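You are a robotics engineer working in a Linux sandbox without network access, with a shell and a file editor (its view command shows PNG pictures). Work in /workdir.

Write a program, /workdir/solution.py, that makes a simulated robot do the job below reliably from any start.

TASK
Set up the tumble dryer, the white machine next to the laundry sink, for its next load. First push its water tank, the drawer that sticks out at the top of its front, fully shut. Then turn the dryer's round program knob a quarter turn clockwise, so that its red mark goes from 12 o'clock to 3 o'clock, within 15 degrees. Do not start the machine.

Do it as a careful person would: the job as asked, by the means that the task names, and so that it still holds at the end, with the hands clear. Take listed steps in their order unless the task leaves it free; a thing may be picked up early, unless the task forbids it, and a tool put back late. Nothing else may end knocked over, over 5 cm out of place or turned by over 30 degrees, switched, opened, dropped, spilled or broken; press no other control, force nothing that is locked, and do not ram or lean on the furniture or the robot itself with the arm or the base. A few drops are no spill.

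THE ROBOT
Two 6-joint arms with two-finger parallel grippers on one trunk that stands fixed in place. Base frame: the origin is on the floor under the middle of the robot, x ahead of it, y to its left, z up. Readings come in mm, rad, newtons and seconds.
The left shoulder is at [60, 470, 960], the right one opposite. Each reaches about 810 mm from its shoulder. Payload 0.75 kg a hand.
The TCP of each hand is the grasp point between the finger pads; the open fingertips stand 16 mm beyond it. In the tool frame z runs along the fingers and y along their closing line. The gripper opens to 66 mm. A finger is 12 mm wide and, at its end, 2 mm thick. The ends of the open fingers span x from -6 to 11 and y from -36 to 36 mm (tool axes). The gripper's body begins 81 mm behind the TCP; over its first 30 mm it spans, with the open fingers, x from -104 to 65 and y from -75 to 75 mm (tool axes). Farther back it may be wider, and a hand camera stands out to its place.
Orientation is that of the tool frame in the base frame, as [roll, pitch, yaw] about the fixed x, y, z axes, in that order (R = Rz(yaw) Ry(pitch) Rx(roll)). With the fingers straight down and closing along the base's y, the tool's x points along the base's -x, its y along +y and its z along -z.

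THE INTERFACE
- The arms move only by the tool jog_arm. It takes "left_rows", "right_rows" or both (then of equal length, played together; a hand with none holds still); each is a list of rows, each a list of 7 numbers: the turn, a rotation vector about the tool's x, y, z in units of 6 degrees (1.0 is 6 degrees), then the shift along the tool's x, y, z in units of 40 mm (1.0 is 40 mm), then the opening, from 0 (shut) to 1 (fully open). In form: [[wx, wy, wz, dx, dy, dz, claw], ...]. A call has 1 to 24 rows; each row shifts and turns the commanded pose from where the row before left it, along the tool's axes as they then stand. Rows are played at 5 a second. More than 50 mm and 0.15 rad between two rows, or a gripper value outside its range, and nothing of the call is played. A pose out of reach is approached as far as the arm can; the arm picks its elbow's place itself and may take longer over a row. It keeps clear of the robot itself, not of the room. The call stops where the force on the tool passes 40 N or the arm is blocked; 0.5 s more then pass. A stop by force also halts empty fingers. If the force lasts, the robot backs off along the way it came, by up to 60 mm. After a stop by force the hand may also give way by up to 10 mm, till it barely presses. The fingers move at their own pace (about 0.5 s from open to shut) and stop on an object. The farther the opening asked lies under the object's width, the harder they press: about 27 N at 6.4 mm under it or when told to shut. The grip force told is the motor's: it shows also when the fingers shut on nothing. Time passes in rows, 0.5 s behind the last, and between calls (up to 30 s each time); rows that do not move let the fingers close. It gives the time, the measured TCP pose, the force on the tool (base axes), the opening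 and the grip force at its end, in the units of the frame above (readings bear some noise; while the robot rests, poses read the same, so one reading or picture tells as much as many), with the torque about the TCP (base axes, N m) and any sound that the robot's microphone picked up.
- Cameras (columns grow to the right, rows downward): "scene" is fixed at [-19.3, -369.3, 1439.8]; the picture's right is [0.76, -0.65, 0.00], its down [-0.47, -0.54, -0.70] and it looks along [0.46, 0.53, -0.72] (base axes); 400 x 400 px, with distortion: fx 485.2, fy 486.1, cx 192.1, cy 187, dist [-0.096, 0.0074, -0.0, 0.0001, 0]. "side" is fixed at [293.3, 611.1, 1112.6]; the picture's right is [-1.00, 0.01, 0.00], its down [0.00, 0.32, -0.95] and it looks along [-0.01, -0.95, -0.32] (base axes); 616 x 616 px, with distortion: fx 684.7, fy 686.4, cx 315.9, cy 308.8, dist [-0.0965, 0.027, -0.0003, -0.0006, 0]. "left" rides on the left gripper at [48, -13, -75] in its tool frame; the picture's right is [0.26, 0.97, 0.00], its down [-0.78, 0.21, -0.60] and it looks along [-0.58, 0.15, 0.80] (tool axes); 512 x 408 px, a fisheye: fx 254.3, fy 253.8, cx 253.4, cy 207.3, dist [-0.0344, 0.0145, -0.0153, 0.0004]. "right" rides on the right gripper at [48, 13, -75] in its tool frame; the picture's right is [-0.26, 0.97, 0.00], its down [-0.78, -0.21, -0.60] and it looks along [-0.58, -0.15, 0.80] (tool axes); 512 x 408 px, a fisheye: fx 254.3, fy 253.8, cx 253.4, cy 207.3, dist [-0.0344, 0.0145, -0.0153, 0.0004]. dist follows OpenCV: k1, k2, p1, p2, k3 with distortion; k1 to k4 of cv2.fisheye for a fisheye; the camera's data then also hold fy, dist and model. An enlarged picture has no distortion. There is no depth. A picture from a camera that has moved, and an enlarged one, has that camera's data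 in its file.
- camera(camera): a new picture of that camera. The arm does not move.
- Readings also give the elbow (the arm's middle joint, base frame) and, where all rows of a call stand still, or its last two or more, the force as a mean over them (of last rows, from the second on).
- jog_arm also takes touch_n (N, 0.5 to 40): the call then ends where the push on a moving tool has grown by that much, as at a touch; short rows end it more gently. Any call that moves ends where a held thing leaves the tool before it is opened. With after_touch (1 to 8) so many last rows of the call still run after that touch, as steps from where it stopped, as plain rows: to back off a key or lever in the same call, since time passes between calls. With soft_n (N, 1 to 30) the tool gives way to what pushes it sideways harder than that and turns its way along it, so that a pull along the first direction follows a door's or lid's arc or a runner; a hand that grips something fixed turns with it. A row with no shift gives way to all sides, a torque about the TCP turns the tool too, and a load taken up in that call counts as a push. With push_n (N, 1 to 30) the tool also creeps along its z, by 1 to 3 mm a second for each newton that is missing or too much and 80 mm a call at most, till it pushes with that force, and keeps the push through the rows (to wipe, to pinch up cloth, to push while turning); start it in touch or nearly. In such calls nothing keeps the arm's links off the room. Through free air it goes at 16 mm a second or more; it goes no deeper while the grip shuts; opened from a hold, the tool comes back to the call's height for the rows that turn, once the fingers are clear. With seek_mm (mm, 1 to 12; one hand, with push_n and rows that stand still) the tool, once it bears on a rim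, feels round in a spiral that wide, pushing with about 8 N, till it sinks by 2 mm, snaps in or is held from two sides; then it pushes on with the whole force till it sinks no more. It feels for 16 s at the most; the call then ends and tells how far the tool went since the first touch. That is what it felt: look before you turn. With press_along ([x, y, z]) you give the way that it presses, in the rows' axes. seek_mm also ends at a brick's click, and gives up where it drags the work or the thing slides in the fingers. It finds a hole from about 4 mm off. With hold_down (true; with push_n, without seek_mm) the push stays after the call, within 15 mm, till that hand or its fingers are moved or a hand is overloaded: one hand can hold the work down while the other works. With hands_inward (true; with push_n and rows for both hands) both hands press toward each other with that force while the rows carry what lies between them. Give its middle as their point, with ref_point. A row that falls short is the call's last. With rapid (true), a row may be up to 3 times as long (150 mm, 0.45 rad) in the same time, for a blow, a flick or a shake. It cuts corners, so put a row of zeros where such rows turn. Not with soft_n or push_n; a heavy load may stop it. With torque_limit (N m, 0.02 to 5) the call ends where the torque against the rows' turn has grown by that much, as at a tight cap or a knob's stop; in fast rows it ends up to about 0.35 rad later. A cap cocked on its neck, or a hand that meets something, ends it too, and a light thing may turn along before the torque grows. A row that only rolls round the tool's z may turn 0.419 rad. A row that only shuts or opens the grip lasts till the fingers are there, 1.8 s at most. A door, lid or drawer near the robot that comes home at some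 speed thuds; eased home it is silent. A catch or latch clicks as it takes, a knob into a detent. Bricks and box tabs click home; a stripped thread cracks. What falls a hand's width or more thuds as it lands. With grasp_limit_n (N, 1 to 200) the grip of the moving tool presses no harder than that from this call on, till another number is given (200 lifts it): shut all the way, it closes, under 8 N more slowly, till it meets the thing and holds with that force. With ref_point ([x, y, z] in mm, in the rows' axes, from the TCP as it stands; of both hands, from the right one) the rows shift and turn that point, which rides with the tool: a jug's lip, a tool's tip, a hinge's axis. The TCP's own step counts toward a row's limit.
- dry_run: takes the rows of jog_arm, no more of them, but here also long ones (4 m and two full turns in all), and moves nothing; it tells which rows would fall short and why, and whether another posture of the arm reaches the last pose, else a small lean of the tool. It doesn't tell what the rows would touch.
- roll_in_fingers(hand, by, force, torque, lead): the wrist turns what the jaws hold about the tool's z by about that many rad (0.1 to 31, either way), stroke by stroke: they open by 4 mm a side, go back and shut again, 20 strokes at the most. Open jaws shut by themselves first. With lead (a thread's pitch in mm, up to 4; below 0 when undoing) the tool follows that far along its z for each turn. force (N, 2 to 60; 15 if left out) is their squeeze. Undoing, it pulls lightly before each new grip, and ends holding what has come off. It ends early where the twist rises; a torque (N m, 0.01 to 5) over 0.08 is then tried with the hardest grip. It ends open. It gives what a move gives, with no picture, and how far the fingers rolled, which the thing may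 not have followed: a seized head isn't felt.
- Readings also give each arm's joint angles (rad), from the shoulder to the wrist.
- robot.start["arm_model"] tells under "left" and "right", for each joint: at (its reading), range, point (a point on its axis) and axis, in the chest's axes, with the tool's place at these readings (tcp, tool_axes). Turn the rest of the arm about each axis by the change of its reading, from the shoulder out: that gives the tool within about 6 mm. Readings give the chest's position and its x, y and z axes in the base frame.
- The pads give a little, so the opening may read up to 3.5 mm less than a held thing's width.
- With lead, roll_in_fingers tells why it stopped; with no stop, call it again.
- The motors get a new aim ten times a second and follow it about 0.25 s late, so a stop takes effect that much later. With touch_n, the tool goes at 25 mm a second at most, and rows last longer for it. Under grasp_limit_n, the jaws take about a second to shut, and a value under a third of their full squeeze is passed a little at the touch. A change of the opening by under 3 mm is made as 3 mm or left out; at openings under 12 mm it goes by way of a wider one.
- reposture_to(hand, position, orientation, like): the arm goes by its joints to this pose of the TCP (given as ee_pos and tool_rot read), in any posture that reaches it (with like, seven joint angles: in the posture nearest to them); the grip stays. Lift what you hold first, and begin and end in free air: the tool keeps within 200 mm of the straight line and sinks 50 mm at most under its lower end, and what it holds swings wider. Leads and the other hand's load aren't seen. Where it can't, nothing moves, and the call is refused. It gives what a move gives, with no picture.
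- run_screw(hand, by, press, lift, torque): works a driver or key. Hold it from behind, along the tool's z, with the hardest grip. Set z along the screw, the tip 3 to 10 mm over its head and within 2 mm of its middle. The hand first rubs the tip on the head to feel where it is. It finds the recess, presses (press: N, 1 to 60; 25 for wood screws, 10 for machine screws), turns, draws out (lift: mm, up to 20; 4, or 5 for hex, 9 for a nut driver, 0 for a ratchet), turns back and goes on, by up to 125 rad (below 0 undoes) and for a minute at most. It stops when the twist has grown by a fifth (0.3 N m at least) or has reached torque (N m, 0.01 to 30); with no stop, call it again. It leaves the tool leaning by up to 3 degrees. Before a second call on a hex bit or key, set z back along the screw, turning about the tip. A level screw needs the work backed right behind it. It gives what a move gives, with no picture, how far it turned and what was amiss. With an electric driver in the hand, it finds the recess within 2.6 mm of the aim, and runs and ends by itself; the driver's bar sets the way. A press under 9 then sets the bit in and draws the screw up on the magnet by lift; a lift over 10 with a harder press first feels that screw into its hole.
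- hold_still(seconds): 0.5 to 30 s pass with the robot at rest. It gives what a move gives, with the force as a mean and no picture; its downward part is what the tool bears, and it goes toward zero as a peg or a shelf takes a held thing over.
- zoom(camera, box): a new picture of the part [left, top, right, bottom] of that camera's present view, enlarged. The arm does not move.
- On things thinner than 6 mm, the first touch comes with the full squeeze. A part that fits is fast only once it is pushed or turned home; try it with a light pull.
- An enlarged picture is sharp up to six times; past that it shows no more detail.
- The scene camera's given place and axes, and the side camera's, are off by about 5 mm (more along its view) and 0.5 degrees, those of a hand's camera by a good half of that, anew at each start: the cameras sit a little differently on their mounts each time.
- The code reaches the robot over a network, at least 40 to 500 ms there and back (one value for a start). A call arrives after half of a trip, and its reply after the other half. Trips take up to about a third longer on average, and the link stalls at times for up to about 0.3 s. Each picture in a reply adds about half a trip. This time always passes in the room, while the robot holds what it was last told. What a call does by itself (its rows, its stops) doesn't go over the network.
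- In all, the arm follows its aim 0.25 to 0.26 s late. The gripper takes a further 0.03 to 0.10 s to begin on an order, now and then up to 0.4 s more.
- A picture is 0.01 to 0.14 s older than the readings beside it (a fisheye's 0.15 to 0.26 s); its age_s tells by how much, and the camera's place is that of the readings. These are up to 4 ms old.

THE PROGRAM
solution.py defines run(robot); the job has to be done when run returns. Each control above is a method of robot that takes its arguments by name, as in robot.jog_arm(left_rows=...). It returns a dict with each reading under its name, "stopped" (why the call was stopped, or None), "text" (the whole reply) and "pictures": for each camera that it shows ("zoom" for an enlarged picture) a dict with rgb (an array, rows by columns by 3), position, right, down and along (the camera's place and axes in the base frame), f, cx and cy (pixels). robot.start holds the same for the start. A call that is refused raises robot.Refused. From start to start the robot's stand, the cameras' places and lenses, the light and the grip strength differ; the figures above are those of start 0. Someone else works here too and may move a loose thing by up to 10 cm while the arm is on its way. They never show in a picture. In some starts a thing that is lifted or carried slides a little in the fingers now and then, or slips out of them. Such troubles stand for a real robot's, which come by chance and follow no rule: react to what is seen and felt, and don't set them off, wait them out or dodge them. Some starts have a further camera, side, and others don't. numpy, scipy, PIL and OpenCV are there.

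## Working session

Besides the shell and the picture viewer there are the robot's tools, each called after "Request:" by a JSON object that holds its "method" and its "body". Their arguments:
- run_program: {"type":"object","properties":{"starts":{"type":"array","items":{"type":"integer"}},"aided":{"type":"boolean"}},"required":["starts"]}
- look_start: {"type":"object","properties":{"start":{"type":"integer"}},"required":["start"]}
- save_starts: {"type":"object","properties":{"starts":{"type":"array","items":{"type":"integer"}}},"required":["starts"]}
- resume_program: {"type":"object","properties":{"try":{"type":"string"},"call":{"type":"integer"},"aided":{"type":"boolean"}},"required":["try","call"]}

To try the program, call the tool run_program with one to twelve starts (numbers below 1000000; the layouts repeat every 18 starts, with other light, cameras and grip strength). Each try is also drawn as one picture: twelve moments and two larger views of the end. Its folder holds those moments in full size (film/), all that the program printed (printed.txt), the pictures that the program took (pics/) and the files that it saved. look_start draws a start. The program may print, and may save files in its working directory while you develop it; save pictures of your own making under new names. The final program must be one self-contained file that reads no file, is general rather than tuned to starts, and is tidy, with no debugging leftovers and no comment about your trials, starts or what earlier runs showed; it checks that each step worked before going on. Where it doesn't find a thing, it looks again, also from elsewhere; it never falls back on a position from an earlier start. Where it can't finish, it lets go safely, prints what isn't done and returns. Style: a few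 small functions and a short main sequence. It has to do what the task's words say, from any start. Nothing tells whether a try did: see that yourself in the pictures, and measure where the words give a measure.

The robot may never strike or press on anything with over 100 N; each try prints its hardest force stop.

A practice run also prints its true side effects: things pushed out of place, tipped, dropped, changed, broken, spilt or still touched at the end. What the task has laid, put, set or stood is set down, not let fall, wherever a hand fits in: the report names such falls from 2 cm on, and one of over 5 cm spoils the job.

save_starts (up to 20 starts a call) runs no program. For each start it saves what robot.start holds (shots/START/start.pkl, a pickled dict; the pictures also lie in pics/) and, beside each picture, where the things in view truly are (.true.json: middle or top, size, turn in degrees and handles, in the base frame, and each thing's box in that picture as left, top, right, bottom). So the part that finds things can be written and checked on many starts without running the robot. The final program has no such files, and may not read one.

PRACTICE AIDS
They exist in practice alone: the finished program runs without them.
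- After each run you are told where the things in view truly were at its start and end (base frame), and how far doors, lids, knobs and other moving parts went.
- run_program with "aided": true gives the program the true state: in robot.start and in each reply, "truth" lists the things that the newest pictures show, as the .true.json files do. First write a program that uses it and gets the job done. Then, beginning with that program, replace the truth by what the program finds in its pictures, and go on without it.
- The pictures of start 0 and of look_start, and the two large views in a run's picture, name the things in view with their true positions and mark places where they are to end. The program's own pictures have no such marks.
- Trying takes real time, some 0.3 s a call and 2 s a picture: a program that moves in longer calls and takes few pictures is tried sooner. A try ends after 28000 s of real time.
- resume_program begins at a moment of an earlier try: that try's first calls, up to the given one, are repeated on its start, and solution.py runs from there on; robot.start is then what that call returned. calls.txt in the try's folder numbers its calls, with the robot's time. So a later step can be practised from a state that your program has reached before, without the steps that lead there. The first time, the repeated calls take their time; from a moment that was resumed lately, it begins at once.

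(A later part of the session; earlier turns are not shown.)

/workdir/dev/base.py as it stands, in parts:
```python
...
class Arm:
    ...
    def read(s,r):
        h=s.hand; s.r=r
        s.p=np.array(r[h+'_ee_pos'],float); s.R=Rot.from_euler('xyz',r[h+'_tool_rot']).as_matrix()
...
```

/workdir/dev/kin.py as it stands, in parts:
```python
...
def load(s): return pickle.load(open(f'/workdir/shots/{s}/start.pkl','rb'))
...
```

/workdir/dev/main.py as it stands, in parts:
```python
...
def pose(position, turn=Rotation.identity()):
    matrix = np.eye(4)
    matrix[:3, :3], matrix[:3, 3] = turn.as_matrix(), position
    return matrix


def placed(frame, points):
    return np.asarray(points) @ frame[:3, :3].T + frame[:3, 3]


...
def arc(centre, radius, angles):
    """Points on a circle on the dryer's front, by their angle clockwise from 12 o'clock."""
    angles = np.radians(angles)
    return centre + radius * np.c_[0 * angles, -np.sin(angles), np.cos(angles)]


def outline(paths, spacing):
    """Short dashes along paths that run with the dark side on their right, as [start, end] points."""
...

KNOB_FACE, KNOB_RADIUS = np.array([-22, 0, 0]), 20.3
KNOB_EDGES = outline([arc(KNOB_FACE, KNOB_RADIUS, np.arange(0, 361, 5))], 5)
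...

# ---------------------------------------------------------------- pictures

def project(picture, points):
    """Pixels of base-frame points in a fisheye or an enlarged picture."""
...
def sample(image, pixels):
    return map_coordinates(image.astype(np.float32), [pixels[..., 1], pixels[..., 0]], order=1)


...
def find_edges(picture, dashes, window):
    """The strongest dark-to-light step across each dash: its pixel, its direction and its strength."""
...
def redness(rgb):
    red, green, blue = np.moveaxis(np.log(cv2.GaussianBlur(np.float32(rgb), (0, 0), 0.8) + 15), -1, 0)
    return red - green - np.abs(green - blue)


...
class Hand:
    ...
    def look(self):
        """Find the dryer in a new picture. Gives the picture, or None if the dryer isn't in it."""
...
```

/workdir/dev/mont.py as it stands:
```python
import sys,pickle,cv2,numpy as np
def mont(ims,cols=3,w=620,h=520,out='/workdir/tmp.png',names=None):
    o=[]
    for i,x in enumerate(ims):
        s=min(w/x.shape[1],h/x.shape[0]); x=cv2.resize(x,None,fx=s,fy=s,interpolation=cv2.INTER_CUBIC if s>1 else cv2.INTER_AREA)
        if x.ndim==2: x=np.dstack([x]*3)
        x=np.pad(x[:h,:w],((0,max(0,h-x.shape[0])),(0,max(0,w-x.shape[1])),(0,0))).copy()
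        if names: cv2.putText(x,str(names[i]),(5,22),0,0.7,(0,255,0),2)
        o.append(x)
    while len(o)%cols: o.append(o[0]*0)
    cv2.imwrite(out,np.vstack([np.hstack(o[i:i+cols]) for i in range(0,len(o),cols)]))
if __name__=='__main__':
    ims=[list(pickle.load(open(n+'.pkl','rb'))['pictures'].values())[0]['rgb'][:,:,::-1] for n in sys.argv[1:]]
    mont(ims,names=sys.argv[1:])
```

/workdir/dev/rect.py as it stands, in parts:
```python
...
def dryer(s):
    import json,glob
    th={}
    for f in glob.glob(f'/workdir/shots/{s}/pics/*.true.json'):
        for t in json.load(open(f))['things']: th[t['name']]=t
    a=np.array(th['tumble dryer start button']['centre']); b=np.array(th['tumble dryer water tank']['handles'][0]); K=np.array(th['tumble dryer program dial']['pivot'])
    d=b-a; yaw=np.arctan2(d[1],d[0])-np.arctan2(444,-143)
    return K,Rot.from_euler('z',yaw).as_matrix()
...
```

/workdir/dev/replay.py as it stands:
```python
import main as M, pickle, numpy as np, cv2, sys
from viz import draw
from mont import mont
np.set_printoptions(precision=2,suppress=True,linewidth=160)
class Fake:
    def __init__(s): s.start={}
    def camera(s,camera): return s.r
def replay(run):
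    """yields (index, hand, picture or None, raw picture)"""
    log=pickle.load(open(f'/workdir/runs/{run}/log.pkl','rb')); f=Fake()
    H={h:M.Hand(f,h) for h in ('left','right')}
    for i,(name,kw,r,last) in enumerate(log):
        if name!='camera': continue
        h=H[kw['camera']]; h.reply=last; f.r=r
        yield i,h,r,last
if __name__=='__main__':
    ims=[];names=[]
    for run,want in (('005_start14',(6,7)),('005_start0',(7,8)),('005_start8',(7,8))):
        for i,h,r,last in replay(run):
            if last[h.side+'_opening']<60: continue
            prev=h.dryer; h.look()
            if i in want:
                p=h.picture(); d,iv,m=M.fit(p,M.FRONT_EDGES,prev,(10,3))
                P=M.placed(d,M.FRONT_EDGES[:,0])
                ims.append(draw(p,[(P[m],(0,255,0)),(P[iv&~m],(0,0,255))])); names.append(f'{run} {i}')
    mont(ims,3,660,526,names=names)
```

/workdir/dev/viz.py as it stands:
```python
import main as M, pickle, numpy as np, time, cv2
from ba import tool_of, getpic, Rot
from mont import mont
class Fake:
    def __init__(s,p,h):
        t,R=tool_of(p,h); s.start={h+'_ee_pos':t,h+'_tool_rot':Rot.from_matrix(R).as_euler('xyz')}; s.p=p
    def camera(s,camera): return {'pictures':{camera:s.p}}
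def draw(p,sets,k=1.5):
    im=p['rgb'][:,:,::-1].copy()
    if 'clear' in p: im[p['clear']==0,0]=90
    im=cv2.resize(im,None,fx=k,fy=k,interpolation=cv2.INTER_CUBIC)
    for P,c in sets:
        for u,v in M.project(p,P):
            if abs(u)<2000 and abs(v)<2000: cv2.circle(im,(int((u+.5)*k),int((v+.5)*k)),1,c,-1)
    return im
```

View /workdir/tmp.png

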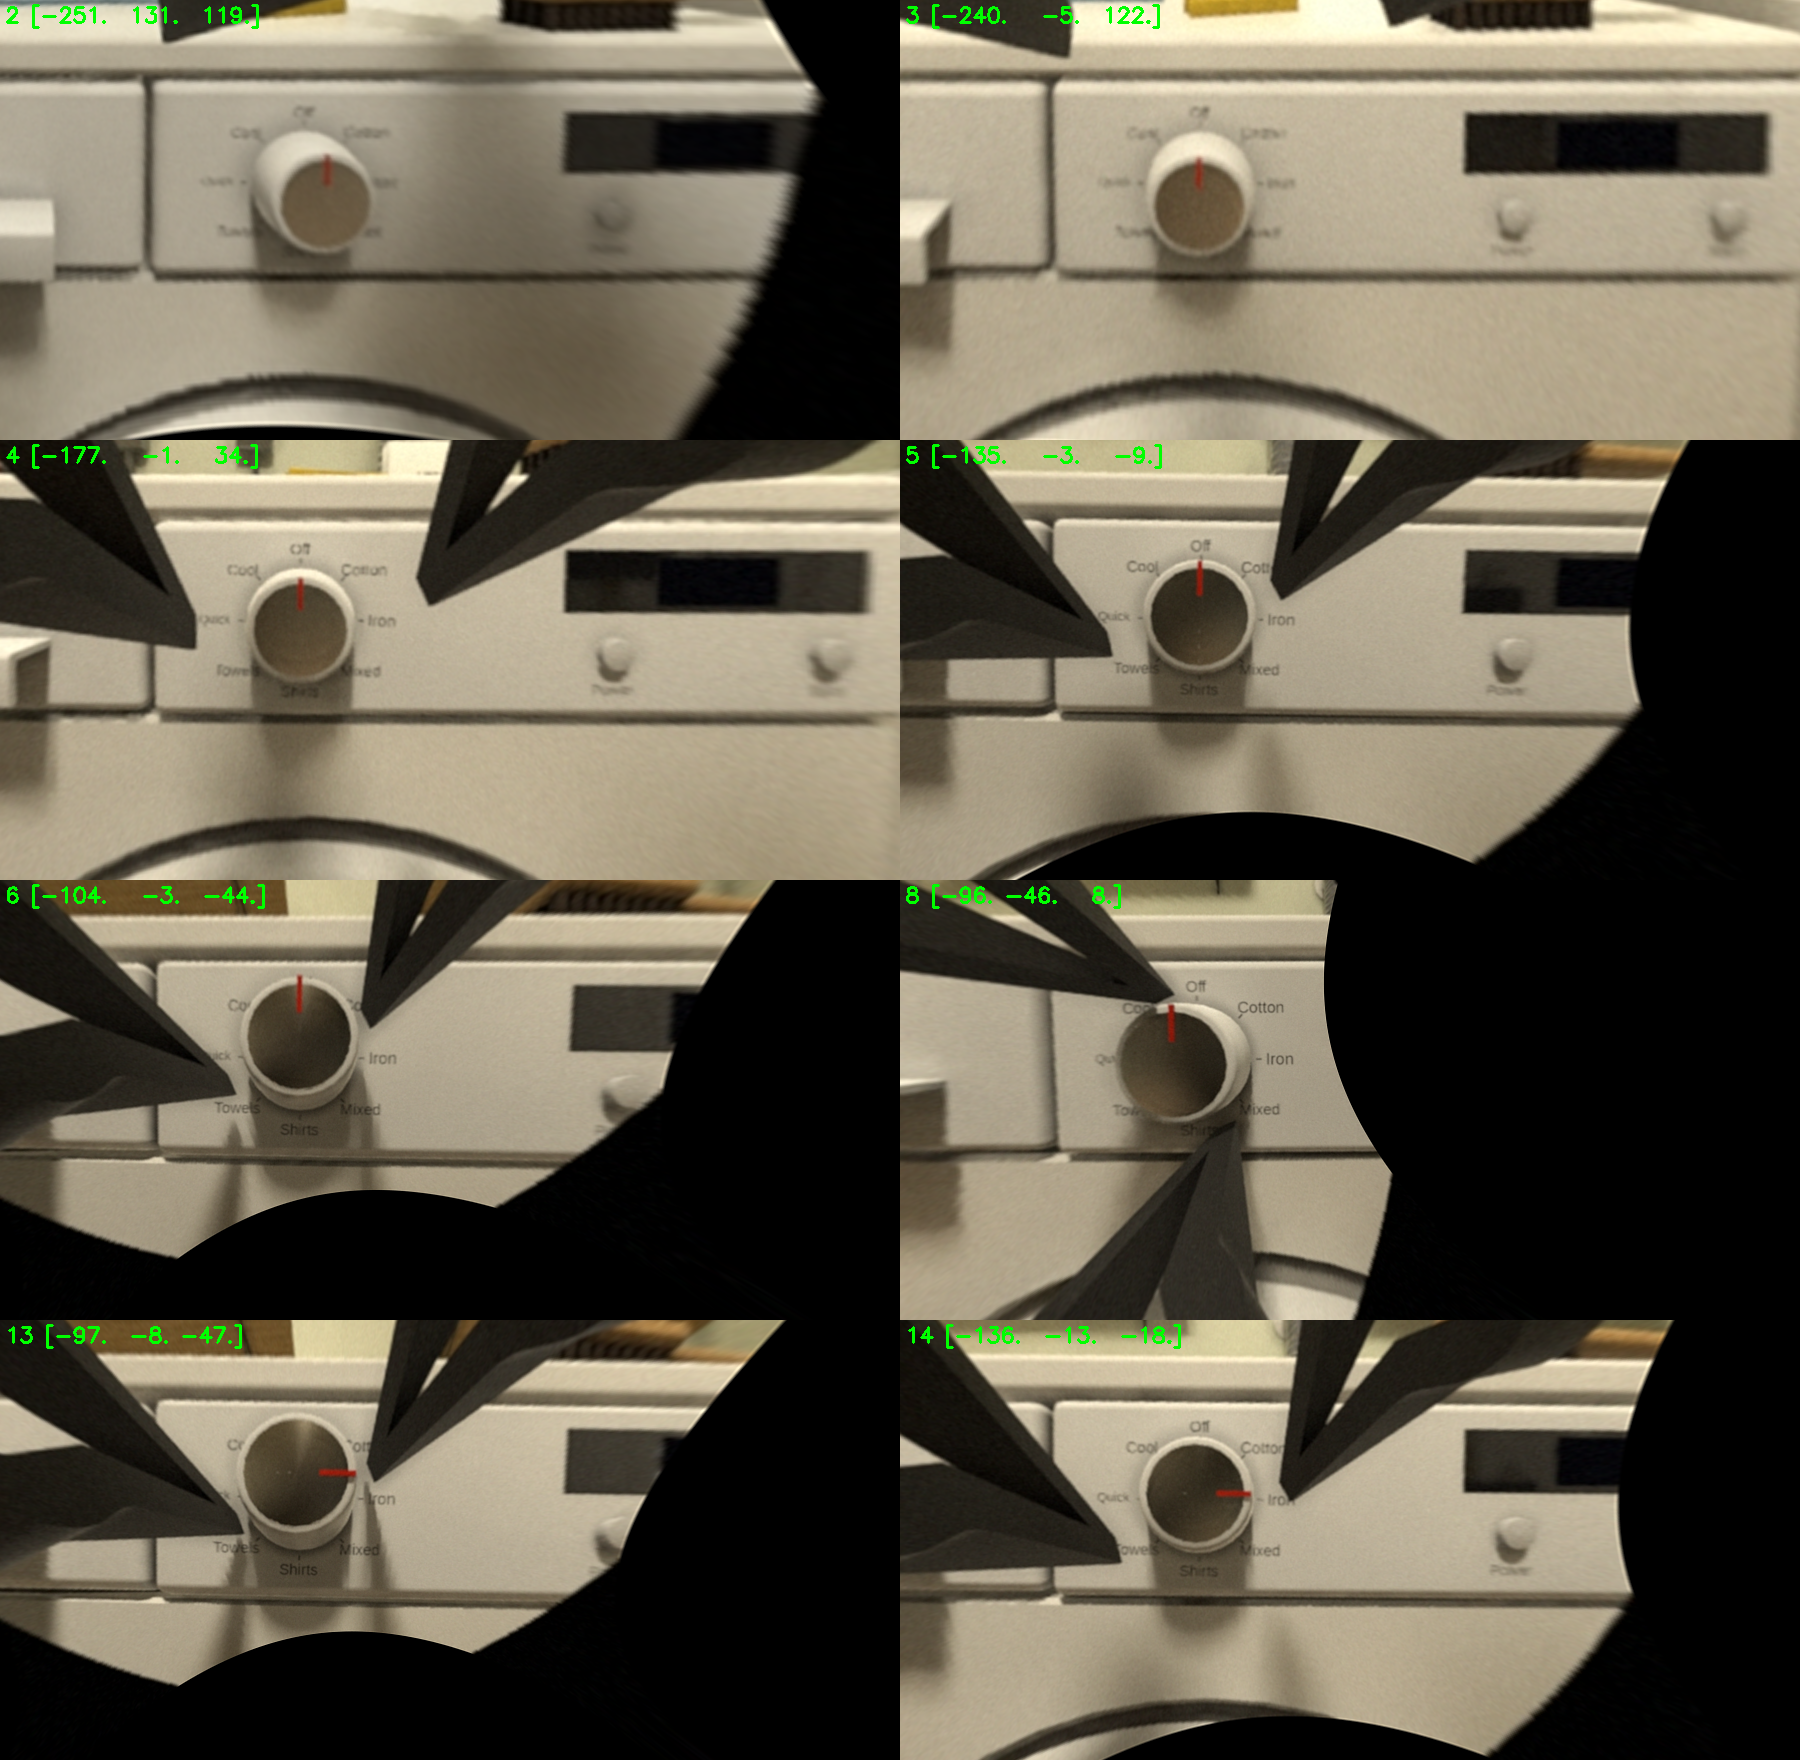

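```bash
cd /workdir/dev && cat > ba2.py <<'EOF'
import main as M, pickle, numpy as np, sys
from scipy.optimize import least_squares
from scipy.sparse import lil_matrix
from scipy.spatial.transform import Rotation as Rot
np.set_printoptions(precision=2,suppress=True,linewidth=160)
V=pickle.load(open('views.pkl','rb'))
P0=dict(kr=20.3,ux=0,uz=49.7,lx=0,lz=-45.6,dx=0,dy0=-132,dy1=-284,dz0=3,dz1=33.5,sx=9,sy=-5,sz=-339.7,sr=234.7,vx=0,vy=73,tx=12,tz=44,hx=0,hz=-10,fx=-28,fz=-11)
def seg(a,b,n): 
    a,b=np.array(a,float),np.array(b,float); return np.array([[a+(b-a)*(i+e)/n for e in (.5,.6)] for i in range(n)])
def circ(c,r,an):
    p=M.arc(np.array(c),r,an); return np.concatenate([seg(a,b,1) for a,b in zip(p,p[1:])])
def model(q):
    q=type('Q',(),dict(zip(P0,q)))
    G=dict(knob=circ([-22,0,0],q.kr,np.arange(0,361,5)),up=seg([q.ux,-285,q.uz],[q.ux,65,q.uz],50),low=seg([q.lx,65,q.lz],[q.lx,-285,q.lz],50),
      disp=np.concatenate([seg([q.dx,q.dy0,q.dz1],[q.dx,q.dy1,q.dz1],21),seg([q.dx,q.dy1,q.dz1],[q.dx,q.dy1,q.dz0],4),seg([q.dx,q.dy1,q.dz0],[q.dx,q.dy0,q.dz0],21),seg([q.dx,q.dy0,q.dz0],[q.dx,q.dy0,q.dz1],4)]),
      seal=circ([q.sx,q.sy,q.sz],q.sr,np.arange(-50,51,2)),vert=seg([q.vx,q.vy,42],[q.vx,q.vy,-38],12),
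      Ttop=seg([q.tx,105,q.tz],[q.tx,265,q.tz],22),Th=seg([q.hx,132,q.hz],[q.hx,236,q.hz],15),Tf=seg([q.fx,236,q.fz],[q.fx,132,q.fz],15))
    return np.concatenate(list(G.values())),np.concatenate([[k]*len(v) for k,v in G.items()])
q=np.array(list(P0.values()),float); q0=q.copy(); X=np.zeros((len(V),6)); D0,lab=model(q); tank=np.char.startswith(lab,'T')
def world(D,v,x): return M.placed(v[3]@M.pose(x[:3],Rot.from_rotvec(x[3:],degrees=True)),D-tank[:,None,None]*[v[4],0,0])
for window in (7,5,4,3):
    D,_=model(q); obs=[]
    for v,x in zip(V,X):
        px,ac,st=M.find_edges(v[2],world(D,v,x),window); ok=st>0.2; obs.append((ok,px[ok],ac[ok]))
    def res(z):
        D,_=model(z[:len(q)]); Xs=z[len(q):].reshape(-1,6)
        return np.concatenate([((M.project(v[2],world(D,v,x)[ok,0])-px)*ac).sum(1) for v,x,(ok,px,ac) in zip(V,Xs,obs)]+[(z[:len(q)]-q0)/20])
    n=sum(o[0].sum() for o in obs); S=lil_matrix((n+len(q),len(q)+X.size)); S[:,:len(q)]=1; a=0
    for i,o in enumerate(obs): S[a:a+o[0].sum(),len(q)+6*i:len(q)+6*i+6]=1; a+=o[0].sum()
    z=np.r_[q,X.ravel()]
    from scipy.optimize._numdiff import approx_derivative
    for it in range(8):
        r=res(z); J=approx_derivative(res,z,abs_step=1e-3,method='2-point',sparsity=S).toarray(); w=1/(1+(r/0.7)**2); w[n:]=1
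        H=(J.T*w)@J; z=z-np.linalg.solve(H+1e-4*np.eye(len(z)),J.T@(w*r))
    q=z[:len(q)]; X=z[len(q):].reshape(-1,6); r=res(z)[:n]; L=np.concatenate([lab[o[0]] for o in obs])
    print(window,{k:round(float(np.median(np.abs(r[L==k]))),2) for k in dict.fromkeys(map(str,lab))})
sd=np.sqrt(np.diag(np.linalg.inv(H)))*0.5
print({k:(round(float(a),1),round(float(s),1)) for k,a,s in zip(P0,q,sd)})
for v,x in zip(V,X): print(v[0],v[1],x)
EOF
time python ba2.py
```

```text
7 {'knob': 0.19, 'up': 0.16, 'low': 0.53, 'disp': 0.2, 'seal': 0.26, 'vert': 0.23, 'Ttop': 0.42, 'Th': 0.18, 'Tf': 0.18}
5 {'knob': 0.21, 'up': 0.19, 'low': 0.45, 'disp': 0.23, 'seal': 0.24, 'vert': 0.23, 'Ttop': 0.47, 'Th': 0.21, 'Tf': 0.2}
4 {'knob': 0.23, 'up': 0.22, 'low': 0.42, 'disp': 0.25, 'seal': 0.24, 'vert': 0.25, 'Ttop': 0.43, 'Th': 0.25, 'Tf': 0.22}
3 {'knob': 0.23, 'up': 0.23, 'low': 0.38, 'disp': 0.25, 'seal': 0.24, 'vert': 0.24, 'Ttop': 0.46, 'Th': 0.27, 'Tf': 0.23}
{'kr': (20.1, 0.1), 'ux': (2.3, 0.1), 'uz': (49.2, 0.2), 'lx': (-2.5, 0.1), 'lz': (-44.7, 0.2), 'dx': (-1.7, 0.1), 'dy0': (-130.2, 0.6), 'dy1': (-278.8, 1.3), 'dz0': (4.4, 0.0), 'dz1': (34.7, 0.2), 'sx': (5.2, 0.3), 'sy': (-4.5, 0.1), 'sz': (-337.5, 1.5), 'sr': (233.4, 1.1), 'vx': (1.8, 0.1), 'vy': (73.8, 0.3), 'tx': (9.8, 0.4), 'tz': (47.4, 0.2), 'hx': (-5.1, 0.3), 'hz': (-7.9, 0.1), 'fx': (-29.9, 0.4), 'fz': (-10.2, 0.2)}
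005_start14 0 [ 0.52 -0.18  0.21  0.3  -0.58  0.29]
005_start14 2 [ 1.64 -0.75 -0.62 -0.13 -0.8  -0.38]
005_start14 3 [-0.36 -0.17  0.38 -0.05 -1.24 -0.34]
005_start14 4 [-0.84 -0.03  0.52  0.2  -1.26  0.04]
005_start14 5 [-0.99 -0.22  0.11 -0.06 -0.63 -0.66]
005_start14 6 [ 0.85 -0.37  1.36  1.18 -2.68 -1.22]
005_start14 7 [-0.99 -1.86  0.39 -0.46 -1.01 -3.29]
005_start0 0 [-2.38  1.33  1.32  0.54 -1.26  1.04]
005_start0 2 [-0.67  0.28  0.55  0.21 -1.01  0.26]
005_start0 3 [-1.29 -0.28  0.65 -0.02 -1.4  -0.22]
005_start0 4 [-0.64 -0.06  0.48  0.2  -1.16  0.08]
005_start0 5 [-0.17 -0.24  0.74  0.43 -2.44 -0.7 ]
005_start0 6 [ 0.01 -0.32  0.75  1.04 -2.28 -1.09]
005_start0 7 [-0.33 -0.27  0.45  0.8  -2.13 -0.81]
005_start0 8 [-0.87 -0.43  0.56 -0.23 -1.27  0.14]
005_start0 13 [-0.25 -0.27  0.54  0.9  -2.09 -0.84]
005_start0 14 [-0.74  0.1   0.29  0.5  -1.27  0.62]
005_start0 15 [-0.82 -0.04  0.48  0.18 -1.15  0.03]
005_start8 0 [ 0.65 -0.32 -0.02  0.2  -0.74  0.13]
005_start8 2 [ 1.45 -0.93 -0.51 -0.24 -0.86 -0.6 ]
005_start8 3 [ 0.87 -0.05 -0.35 -0.24 -1.17 -0.54]
005_start8 4 [-0.73 -0.08  0.49  0.14 -1.12 -0.03]
005_start8 5 [-0.38  0.1   0.71  0.66 -2.35  0.34]
005_start8 6 [-0.11 -0.26  0.68  0.81 -2.18 -0.83]
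005_start8 7 [-0.56 -0.19  0.6  -0.24 -1.48  0.4 ]
005_start8 8 [-0.55 -0.2   0.6  -0.24 -1.5   0.39]
005_start8 13 [ 0.01 -0.04  0.65  1.   -1.98 -0.11]
005_start8 14 [-0.64 -0.01  0.37  0.4  -1.37  0.24]
005_start8 15 [-0.66 -0.07  0.53  0.23 -1.19  0.06]
real	0m5.827s
user	0m9.319s
sys	0m0.108s
```

```bash
cd /workdir/dev && cp main.py main_v1.py && python - <<'EOF'
s=open('main.py').read()
a=s.index('KNOB_FACE, KNOB_RADIUS ='); b=s.index('# ---------------------------------------------------------------- pictures')
s=s[:a]+'''KNOB_FACE, KNOB_RADIUS, KNOB_WIDTH = np.array([-22, 0, 0]), 20.1, 50
KNOB_EDGES = outline([arc(KNOB_FACE, KNOB_RADIUS, np.arange(0, 361, 5))], 5)
DISPLAY = [[-1.7, -130, 34.7], [-1.7, -279, 34.7], [-1.7, -279, 4.4], [-1.7, -130, 4.4]]
FRONT_EDGES = np.concatenate([KNOB_EDGES, outline([
    [[2.3, -285, 49.2], [2.3, 65, 49.2]],                       # control panel, top
    [[1.8, 73.8, 42], [1.8, 73.8, -38]],                        # control panel, left
    [[-2.5, 65, -44.7], [-2.5, -285, -44.7]],                   # control panel, bottom
    DISPLAY + DISPLAY[:1],
    arc([5.2, -4.5, -337.5], 233.4, np.arange(-50, 51, 2)),     # door seal
], 7)])
TANK_EDGES = outline([
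    [[10, 105, 47.4], [10, 265, 47.4]],                         # top of its front
    [[-30, 125, -10], [-5, 125, -8], [-5, 243, -8], [-30, 243, -10], [-30, 125, -10]],  # top of its handle
], 5)


'''+s[b:]
open('main.py','w').write(s)
EOF
cat > t8.py <<'EOF'
from replay import *
import io,contextlib
import matplotlib; matplotlib.use('Agg'); import matplotlib.pyplot as plt
fig,ax=plt.subplots(3,3,figsize=(16,9)); ax=ax.ravel(); k=0; ims=[]
for run in ('005_start14','005_start0','005_start8'):
    for i,h,r,last in replay(run):
        if last[h.side+'_opening']<60: continue
        f=io.StringIO()
        with contextlib.redirect_stdout(f): p=h.look()
        an=np.arange(-90,270); red=M.redness(p['rgb'])
        prof=np.mean([M.sample(red,M.project(p,M.placed(h.dryer,M.arc(M.KNOB_FACE,r,an)))) for r in range(11,20)],0)
        prof=M.gaussian_filter1d(prof,3,mode='wrap')
        print(run,i,[l for l in f.getvalue().split('\n') if 'fit' in l],'mark',an[prof.argmax()],round(prof.max()-np.median(prof),2))
        if i in (0,2,3):
            gaps=np.arange(-10,210)
            sc=np.array([np.clip(M.find_edges(p,M.placed(h.dryer,M.TANK_EDGES-[g,0,0]),0)[2],-.6,.6).mean() for g in gaps])
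            ax[k].plot(gaps,sc); ax[k].set_title(f'{run} {i} {gaps[sc.argmax()]}'); k+=1
            ims.append(draw(p,[(M.placed(h.dryer,M.TANK_EDGES[:,0]-[gaps[sc.argmax()],0,0]),(0,0,255))],2)[:420])
plt.savefig('/workdir/tmp2.png',dpi=80); mont(ims[:8],2,1024,420)
EOF
python t8.py
```

```text
Traceback (most recent call last):
  File "/workdir/dev/t8.py", line 3, in <module>
    import matplotlib; matplotlib.use('Agg'); import matplotlib.pyplot as plt
    ^^^^^^^^^^^^^^^^^
ModuleNotFoundError: No module named 'matplotlib'
```

```bash
cd /workdir/dev && cat > t8.py <<'EOF'
from replay import *
import io,contextlib
from scipy.signal import find_peaks
ims=[]
for run in ('005_start14','005_start0','005_start8'):
    for i,h,r,last in replay(run):
        if last[h.side+'_opening']<60: continue
        f=io.StringIO()
        with contextlib.redirect_stdout(f): p=h.look()
        an=np.arange(-90,270); red=M.redness(p['rgb'])
        prof=np.mean([M.sample(red,M.project(p,M.placed(h.dryer,M.arc(M.KNOB_FACE,r,an)))) for r in range(11,20)],0)
        prof=M.gaussian_filter1d(prof,3,mode='wrap')
        print(run,i,[l for l in f.getvalue().split('\n') if 'fit' in l],'mark',an[prof.argmax()],round(prof.max()-np.median(prof),2))
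        if i in (0,2,3):
            gaps=np.arange(-10,210)
            sc=np.array([np.clip(M.find_edges(p,M.placed(h.dryer,M.TANK_EDGES-[g,0,0]),1)[2],-.5,.5).mean() for g in gaps])
            pk=find_peaks(sc,distance=8)[0]; pk=pk[np.argsort(-sc[pk])][:3]; print('      tank',gaps[pk],sc[pk],sc[pk[0]-6:pk[0]+7:2])
            ims.append(draw(p,[(M.placed(h.dryer,M.TANK_EDGES[:,0]-[gaps[sc.argmax()],0,0]),(0,0,255))],2)[:420])
mont(ims[:8],2,900,370)
EOF
python t8.py
```

```text
005_start14 0 ['   fit 0.99 0.91 252'] mark 2 0.37
      tank [119   4 108] [0.45 0.2  0.15] [0.2  0.23 0.38 0.45 0.39 0.12 0.08]
005_start14 2 ['   fit 0.99 1.0 259'] mark 2 0.37
      tank [ -1  13 120] [0.5  0.27 0.12] [0.35 0.47 0.5  0.5  0.5  0.5  0.42]
005_start14 3 ['   fit 0.99 0.99 259'] mark -1 0.47
      tank [-5 66 33] [0.36 0.04 0.04] []
005_start14 4 ['   fit 1.0 0.96 244'] mark 0 0.61
005_start14 5 ['   fit 1.0 0.87 164'] mark 0 0.77
005_start14 6 ['   fit 0.97 0.91 137'] mark 0 0.69
005_start14 7 ['   fit 0.76 0.81 129'] mark -2 0.79
005_start0 0 ['   fit 1.0 0.89 225'] mark 3 0.32
      tank [122 102 178] [0.49 0.11 0.1 ] [0.22 0.27 0.45 0.49 0.49 0.44 0.22]
005_start0 2 ['   fit 1.0 1.0 226'] mark 2 0.3
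      tank [  1 186  39] [0.5  0.14 0.14] [0.47 0.5  0.5  0.5  0.5  0.5  0.47]
005_start0 3 ['   fit 1.0 1.0 272'] mark 0 0.45
      tank [-1 39 66] [0.5  0.05 0.05] [0.43 0.49 0.5  0.5  0.5  0.49 0.49]
005_start0 4 ['   fit 1.0 0.96 261'] mark 0 0.6
005_start0 5 ['   fit 1.0 0.83 173'] mark 0 0.8
005_start0 6 ['   fit 1.0 0.92 140'] mark 0 0.68
005_start0 7 ['   fit 1.0 0.92 137'] mark 0 0.66
005_start0 8 ['   fit 0.71 0.79 130'] mark -2 0.79
005_start0 13 ['   fit 1.0 0.94 140'] mark 88 0.86
005_start0 14 ['   fit 1.0 0.94 188'] mark 89 0.8
005_start0 15 ['   fit 1.0 0.95 259'] mark 90 0.59
005_start8 0 ['   fit 1.0 0.91 193'] mark 3 0.29
      tank [121   1 112] [0.23 0.15 0.15] [0.13 0.15 0.19 0.23 0.14 0.04 0.03]
005_start8 2 ['   fit 0.99 0.98 195'] mark 3 0.3
      tank [  0  33 118] [0.5  0.11 0.1 ] [0.36 0.48 0.5  0.5  0.5  0.5  0.38]
005_start8 3 ['   fit 0.97 0.99 274'] mark -1 0.43
      tank [ -3  82 111] [0.5  0.05 0.04] [0.13 0.37 0.49 0.5  0.5  0.49 0.49]
005_start8 4 ['   fit 0.99 0.95 256'] mark 0 0.6
005_start8 5 ['   fit 1.0 0.82 177'] mark 0 0.8
005_start8 6 ['   fit 1.0 0.93 144'] mark 0 0.66
005_start8 7 ['   fit 0.82 0.83 127'] mark -2 0.83
005_start8 8 ['   fit 0.89 0.88 130'] mark -2 0.82
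005_start8 13 ['   fit 1.0 0.92 143'] mark 89 0.84
005_start8 14 ['   fit 1.0 0.96 184'] mark 89 0.8
005_start8 15 ['   fit 0.93 0.95 257'] mark 91 0.52
```

View /workdir/tmp.png

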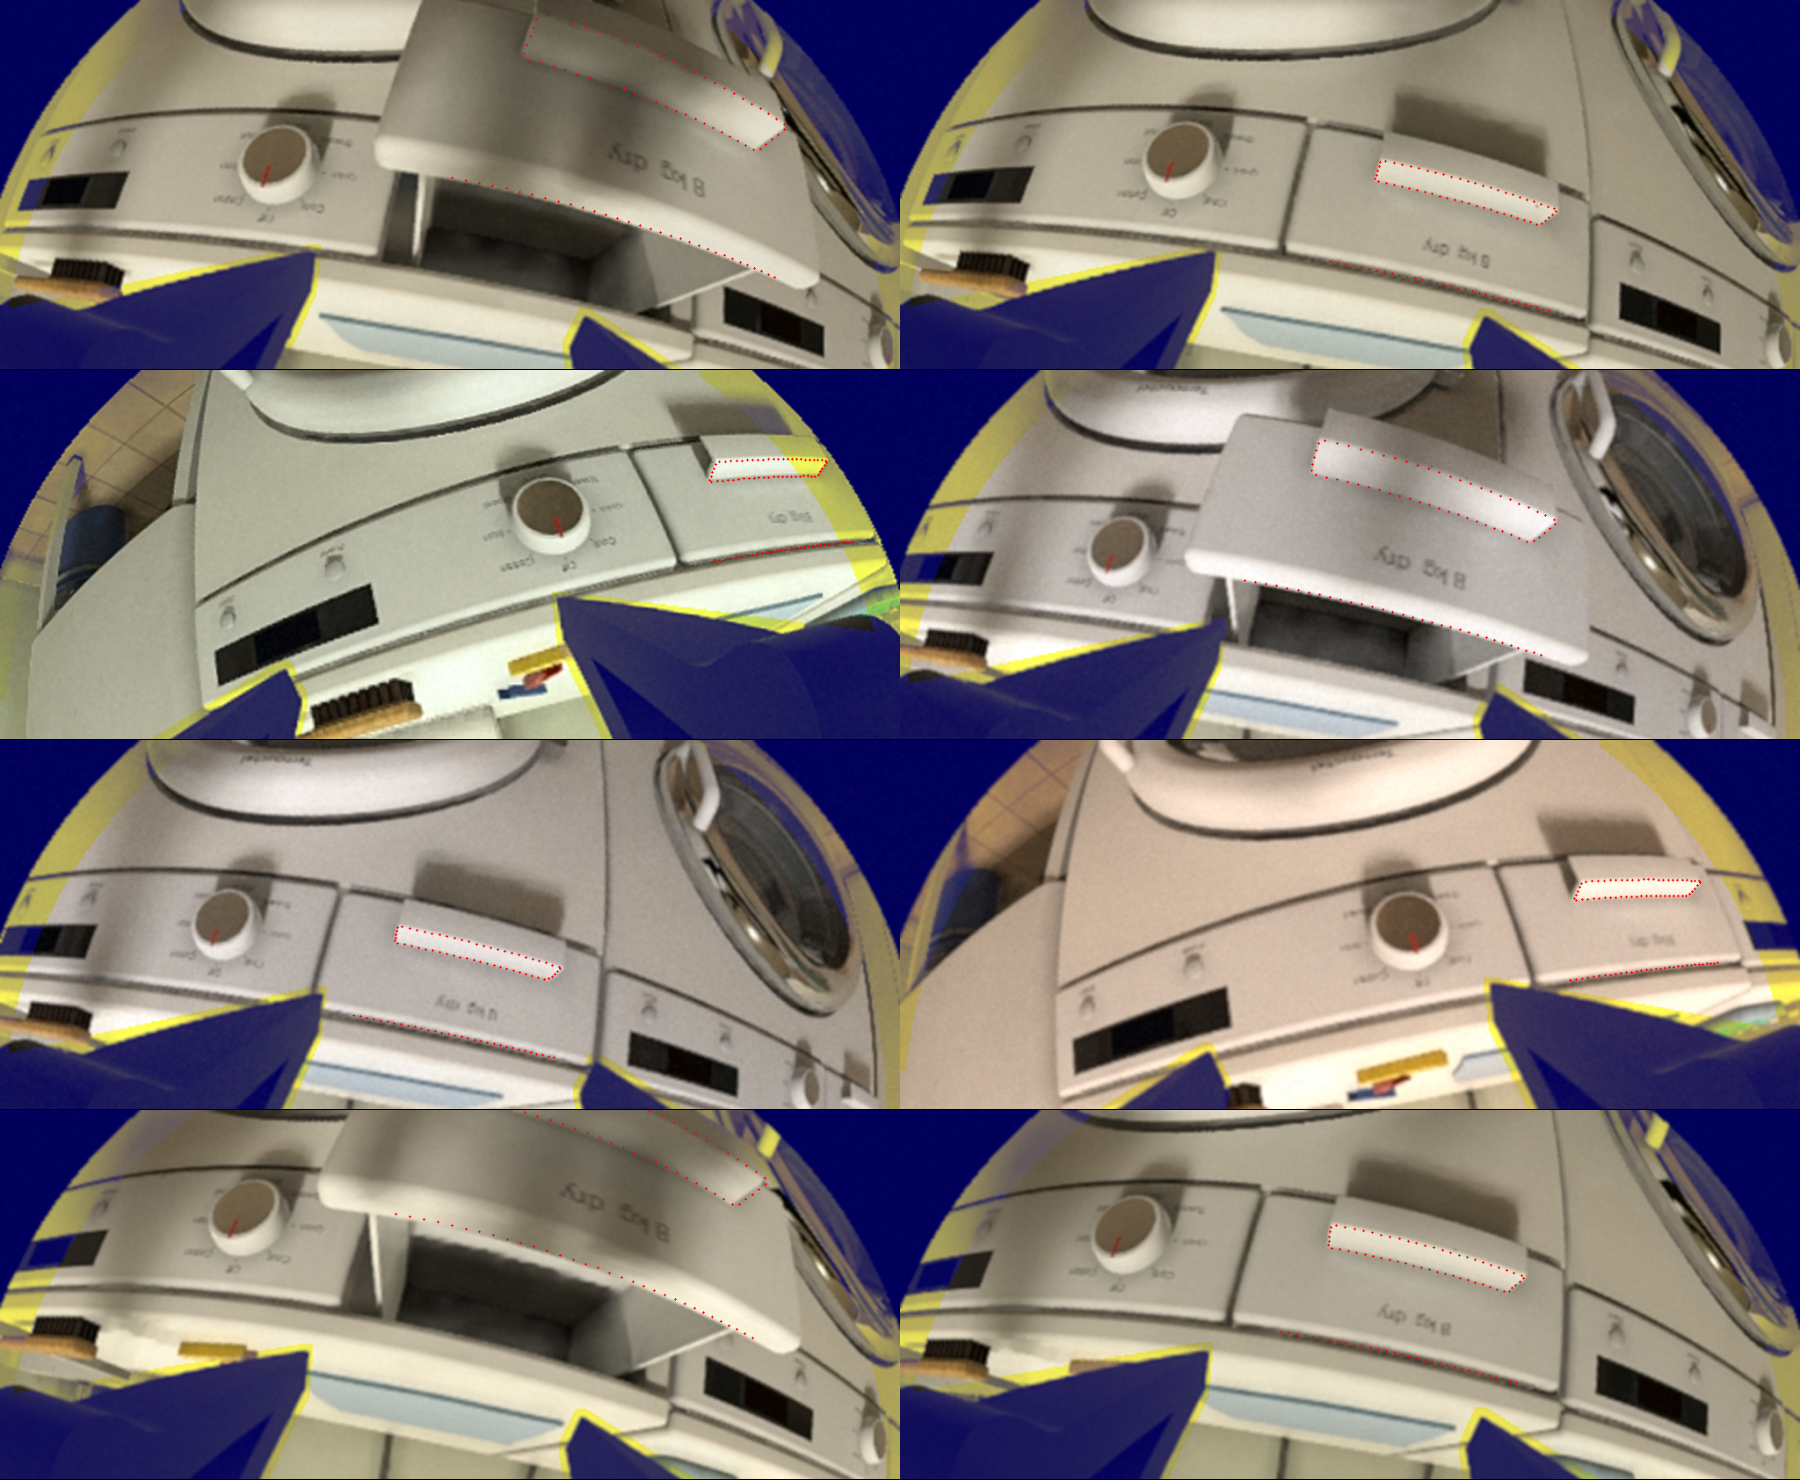

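```bash
cd /workdir/dev && python - <<'EOF'
from rect import *
import pickle
for s in range(18):
    K,R=dryer(s); st=pickle.load(open(f'/workdir/shots/{s}/start.pkl','rb'))
    print(s,K.round(),round(np.degrees(np.arctan2(R[1,0],R[0,0])),1),'cam in dryer',(R.T@(np.array([203,-13,904])-K)).round(),np.round(st['left_ee_pos']),np.round(st['right_ee_pos']))
EOF
```

```text
0 [ 489. -158.  776.] -3.7 cam in dryer [-295.  126.  128.] [338. 106. 989.] [ 360. -213.  962.]
1 [ 497. -128.  776.] 5.6 cam in dryer [-281.  143.  128.] [336. 110. 980.] [ 401. -188.  943.]
2 [ 492. -100.  776.] 3.8 cam in dryer [-283.  106.  128.] [401. 117. 961.] [ 380. -174.  936.]
3 [ 512. -127.  776.] 1.0 cam in dryer [-307.  120.  128.] [389. 153. 956.] [ 376. -184. 1018.]
4 [ 498. -152.  776.] 2.9 cam in dryer [-288.  154.  128.] [350.  54. 979.] [ 380. -255.  943.]
5 [ 443. -122.  776.] 0.0 cam in dryer [-240.  109.  128.] [335. 116. 995.] [ 364. -205.  993.]
6 [ 505. -144.  776.] 0.0 cam in dryer [-302.  131.  128.] [347.  69. 970.] [ 365. -204.  966.]
7 [ 474. -187.  776.] -1.6 cam in dryer [-276.  166.  128.] [ 343.   87. 1004.] [ 446. -298.  975.]
8 [ 439. -154.  776.] -1.3 cam in dryer [-239.  136.  128.] [347.  72. 995.] [ 473. -292.  958.]
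9 [ 503. -152.  776.] -5.1 cam in dryer [-311.  112.  128.] [335. 113. 985.] [ 451. -295.  926.]
10 [ 474. -164.  776.] -0.8 cam in dryer [-273.  147.  128.] [338. 105. 975.] [ 357. -264.  991.]
11 [ 487. -108.  776.] 1.9 cam in dryer [-281.  105.  128.] [398. 126. 921.] [ 387. -157.  957.]
12 [ 487. -161.  776.] -6.0 cam in dryer [-298.  118.  128.] [345.  81. 978.] [ 373. -189.  993.]
13 [ 439. -191.  776.] -2.1 cam in dryer [-242.  169.  128.] [345.  78. 998.] [ 462. -380.  952.]
14 [470. -83. 776.] 5.6 cam in dryer [-259.   96.  128.] [388. 156. 945.] [ 368. -198.  999.]
15 [ 456. -213.  776.] -6.3 cam in dryer [-273.  171.  128.] [353.  18. 969.] [ 472. -336.  939.]
16 [ 478. -137.  776.] -0.8 cam in dryer [-277.  120.  128.] [ 333.  121. 1018.] [ 366. -202.  969.]
17 [ 449. -170.  776.] -5.0 cam in dryer [-259.  135.  128.] [405. 103. 953.] [ 449. -259.  971.]
```

```bash
cd /workdir/dev && cat > t9.py <<'EOF'
from replay import *
import io,contextlib
from scipy.signal import find_peaks
V=[]
for run in ('005_start14','005_start0','005_start8'):
    for i,h,r,last in replay(run):
        if i not in (0,2): continue
        with contextlib.redirect_stdout(io.StringIO()): p=h.look()
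        V.append((run,i,p,h.dryer))
top=[[10,105,47.4],[10,265,47.4]]; handle=[[-30, 125, -10], [-5, 125, -8], [-5, 243, -8], [-30, 243, -10], [-30, 125, -10]]
for name,paths in (('base',[top,handle]),('front',[[[10,85,47.4],[10,280,47.4]],[[0,280,43],[0,85,43]],handle]),('front44',[[[10,85,47.4],[10,280,47.4]],[[0,280,44],[0,85,44]],handle]),('rear12',[[[12,85,46.5],[12,280,46.5]],[[0,280,43],[0,85,43]],handle])):
  E=M.outline(paths,5); print(name)
  for run,i,p,D in V:
    gaps=np.arange(-10,210); sc=[]
    for g in gaps:
        d=M.placed(D,E-[g,0,0]); px,ac,st=M.find_edges(p,d,6); off=np.linalg.norm(px-M.project(p,d[:,0]),axis=1)
        sc.append(np.mean((st>0.2)*np.exp(-(off/3)**2)))
    sc=np.array(sc); pk=find_peaks(sc,distance=12)[0]; pk=pk[np.argsort(-sc[pk])][:3]; print('  ',run,i,gaps[pk],sc[pk],sc[pk[0]-6:pk[0]+7:2])
EOF
python t9.py
```

```text
base
   005_start14 0 [119  -1  70] [0.87 0.31 0.23] [0.28 0.5  0.78 0.87 0.62 0.29 0.13]
   005_start14 2 [  0 141  29] [0.96 0.26 0.25] [0.58 0.76 0.9  0.96 0.93 0.81 0.66]
   005_start0 0 [122 143  97] [0.91 0.26 0.21] [0.42 0.57 0.77 0.91 0.83 0.58 0.32]
   005_start0 2 [ 0 74 39] [0.97 0.31 0.29] [0.76 0.86 0.94 0.97 0.94 0.87 0.75]
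   005_start8 0 [120 107  21] [0.56 0.25 0.25] [0.16 0.26 0.44 0.56 0.4  0.19 0.08]
   005_start8 2 [  1  30 119] [0.97 0.28 0.22] [0.61 0.79 0.92 0.97 0.91 0.78 0.61]
front
   005_start14 0 [119  -1  13] [0.69 0.3  0.27] [0.23 0.37 0.59 0.69 0.62 0.49 0.34]
   005_start14 2 [  0 118  29] [0.97 0.33 0.21] [0.63 0.8  0.92 0.97 0.94 0.82 0.68]
   005_start0 0 [123  66 144] [0.8  0.2  0.19] [0.37 0.52 0.7  0.8  0.73 0.59 0.44]
   005_start0 2 [  0  40 145] [0.96 0.25 0.24] [0.81 0.9  0.95 0.96 0.94 0.87 0.76]
   005_start8 0 [120  21   1] [0.46 0.23 0.23] [0.16 0.23 0.36 0.46 0.42 0.38 0.3 ]
   005_start8 2 [  1 119  31] [0.98 0.32 0.23] [0.66 0.82 0.94 0.98 0.92 0.8  0.64]
front44
   005_start14 0 [119  10 189] [0.65 0.29 0.18] [0.23 0.39 0.57 0.65 0.53 0.42 0.38]
   005_start14 2 [  1 120 140] [0.96 0.32 0.23] [0.65 0.81 0.92 0.96 0.92 0.81 0.67]
   005_start0 0 [123  66 144] [0.71 0.18 0.18] [0.36 0.49 0.64 0.71 0.65 0.54 0.46]
   005_start0 2 [  0 147  39] [0.96 0.25 0.25] [0.75 0.86 0.93 0.96 0.95 0.9  0.81]
   005_start8 0 [120 107  21] [0.44 0.22 0.21] [0.16 0.25 0.37 0.44 0.36 0.31 0.31]
   005_start8 2 [  2 120  31] [0.96 0.29 0.22] [0.67 0.83 0.93 0.96 0.9  0.77 0.64]
rear12
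   005_start14 0 [119  -1  13] [0.7  0.3  0.27] [0.22 0.36 0.59 0.7  0.63 0.5  0.35]
   005_start14 2 [  0 119  29] [0.98 0.33 0.21] [0.65 0.82 0.93 0.98 0.94 0.82 0.68]
   005_start0 0 [123  66 144] [0.8  0.2  0.18] [0.38 0.52 0.69 0.8  0.73 0.58 0.43]
   005_start0 2 [  0  40 145] [0.96 0.25 0.25] [0.82 0.9  0.95 0.96 0.92 0.85 0.74]
   005_start8 0 [121   1  21] [0.46 0.23 0.23] [0.17 0.28 0.42 0.46 0.42 0.36 0.24]
   005_start8 2 [  1 119  31] [0.98 0.32 0.23] [0.68 0.84 0.95 0.98 0.92 0.79 0.63]
```

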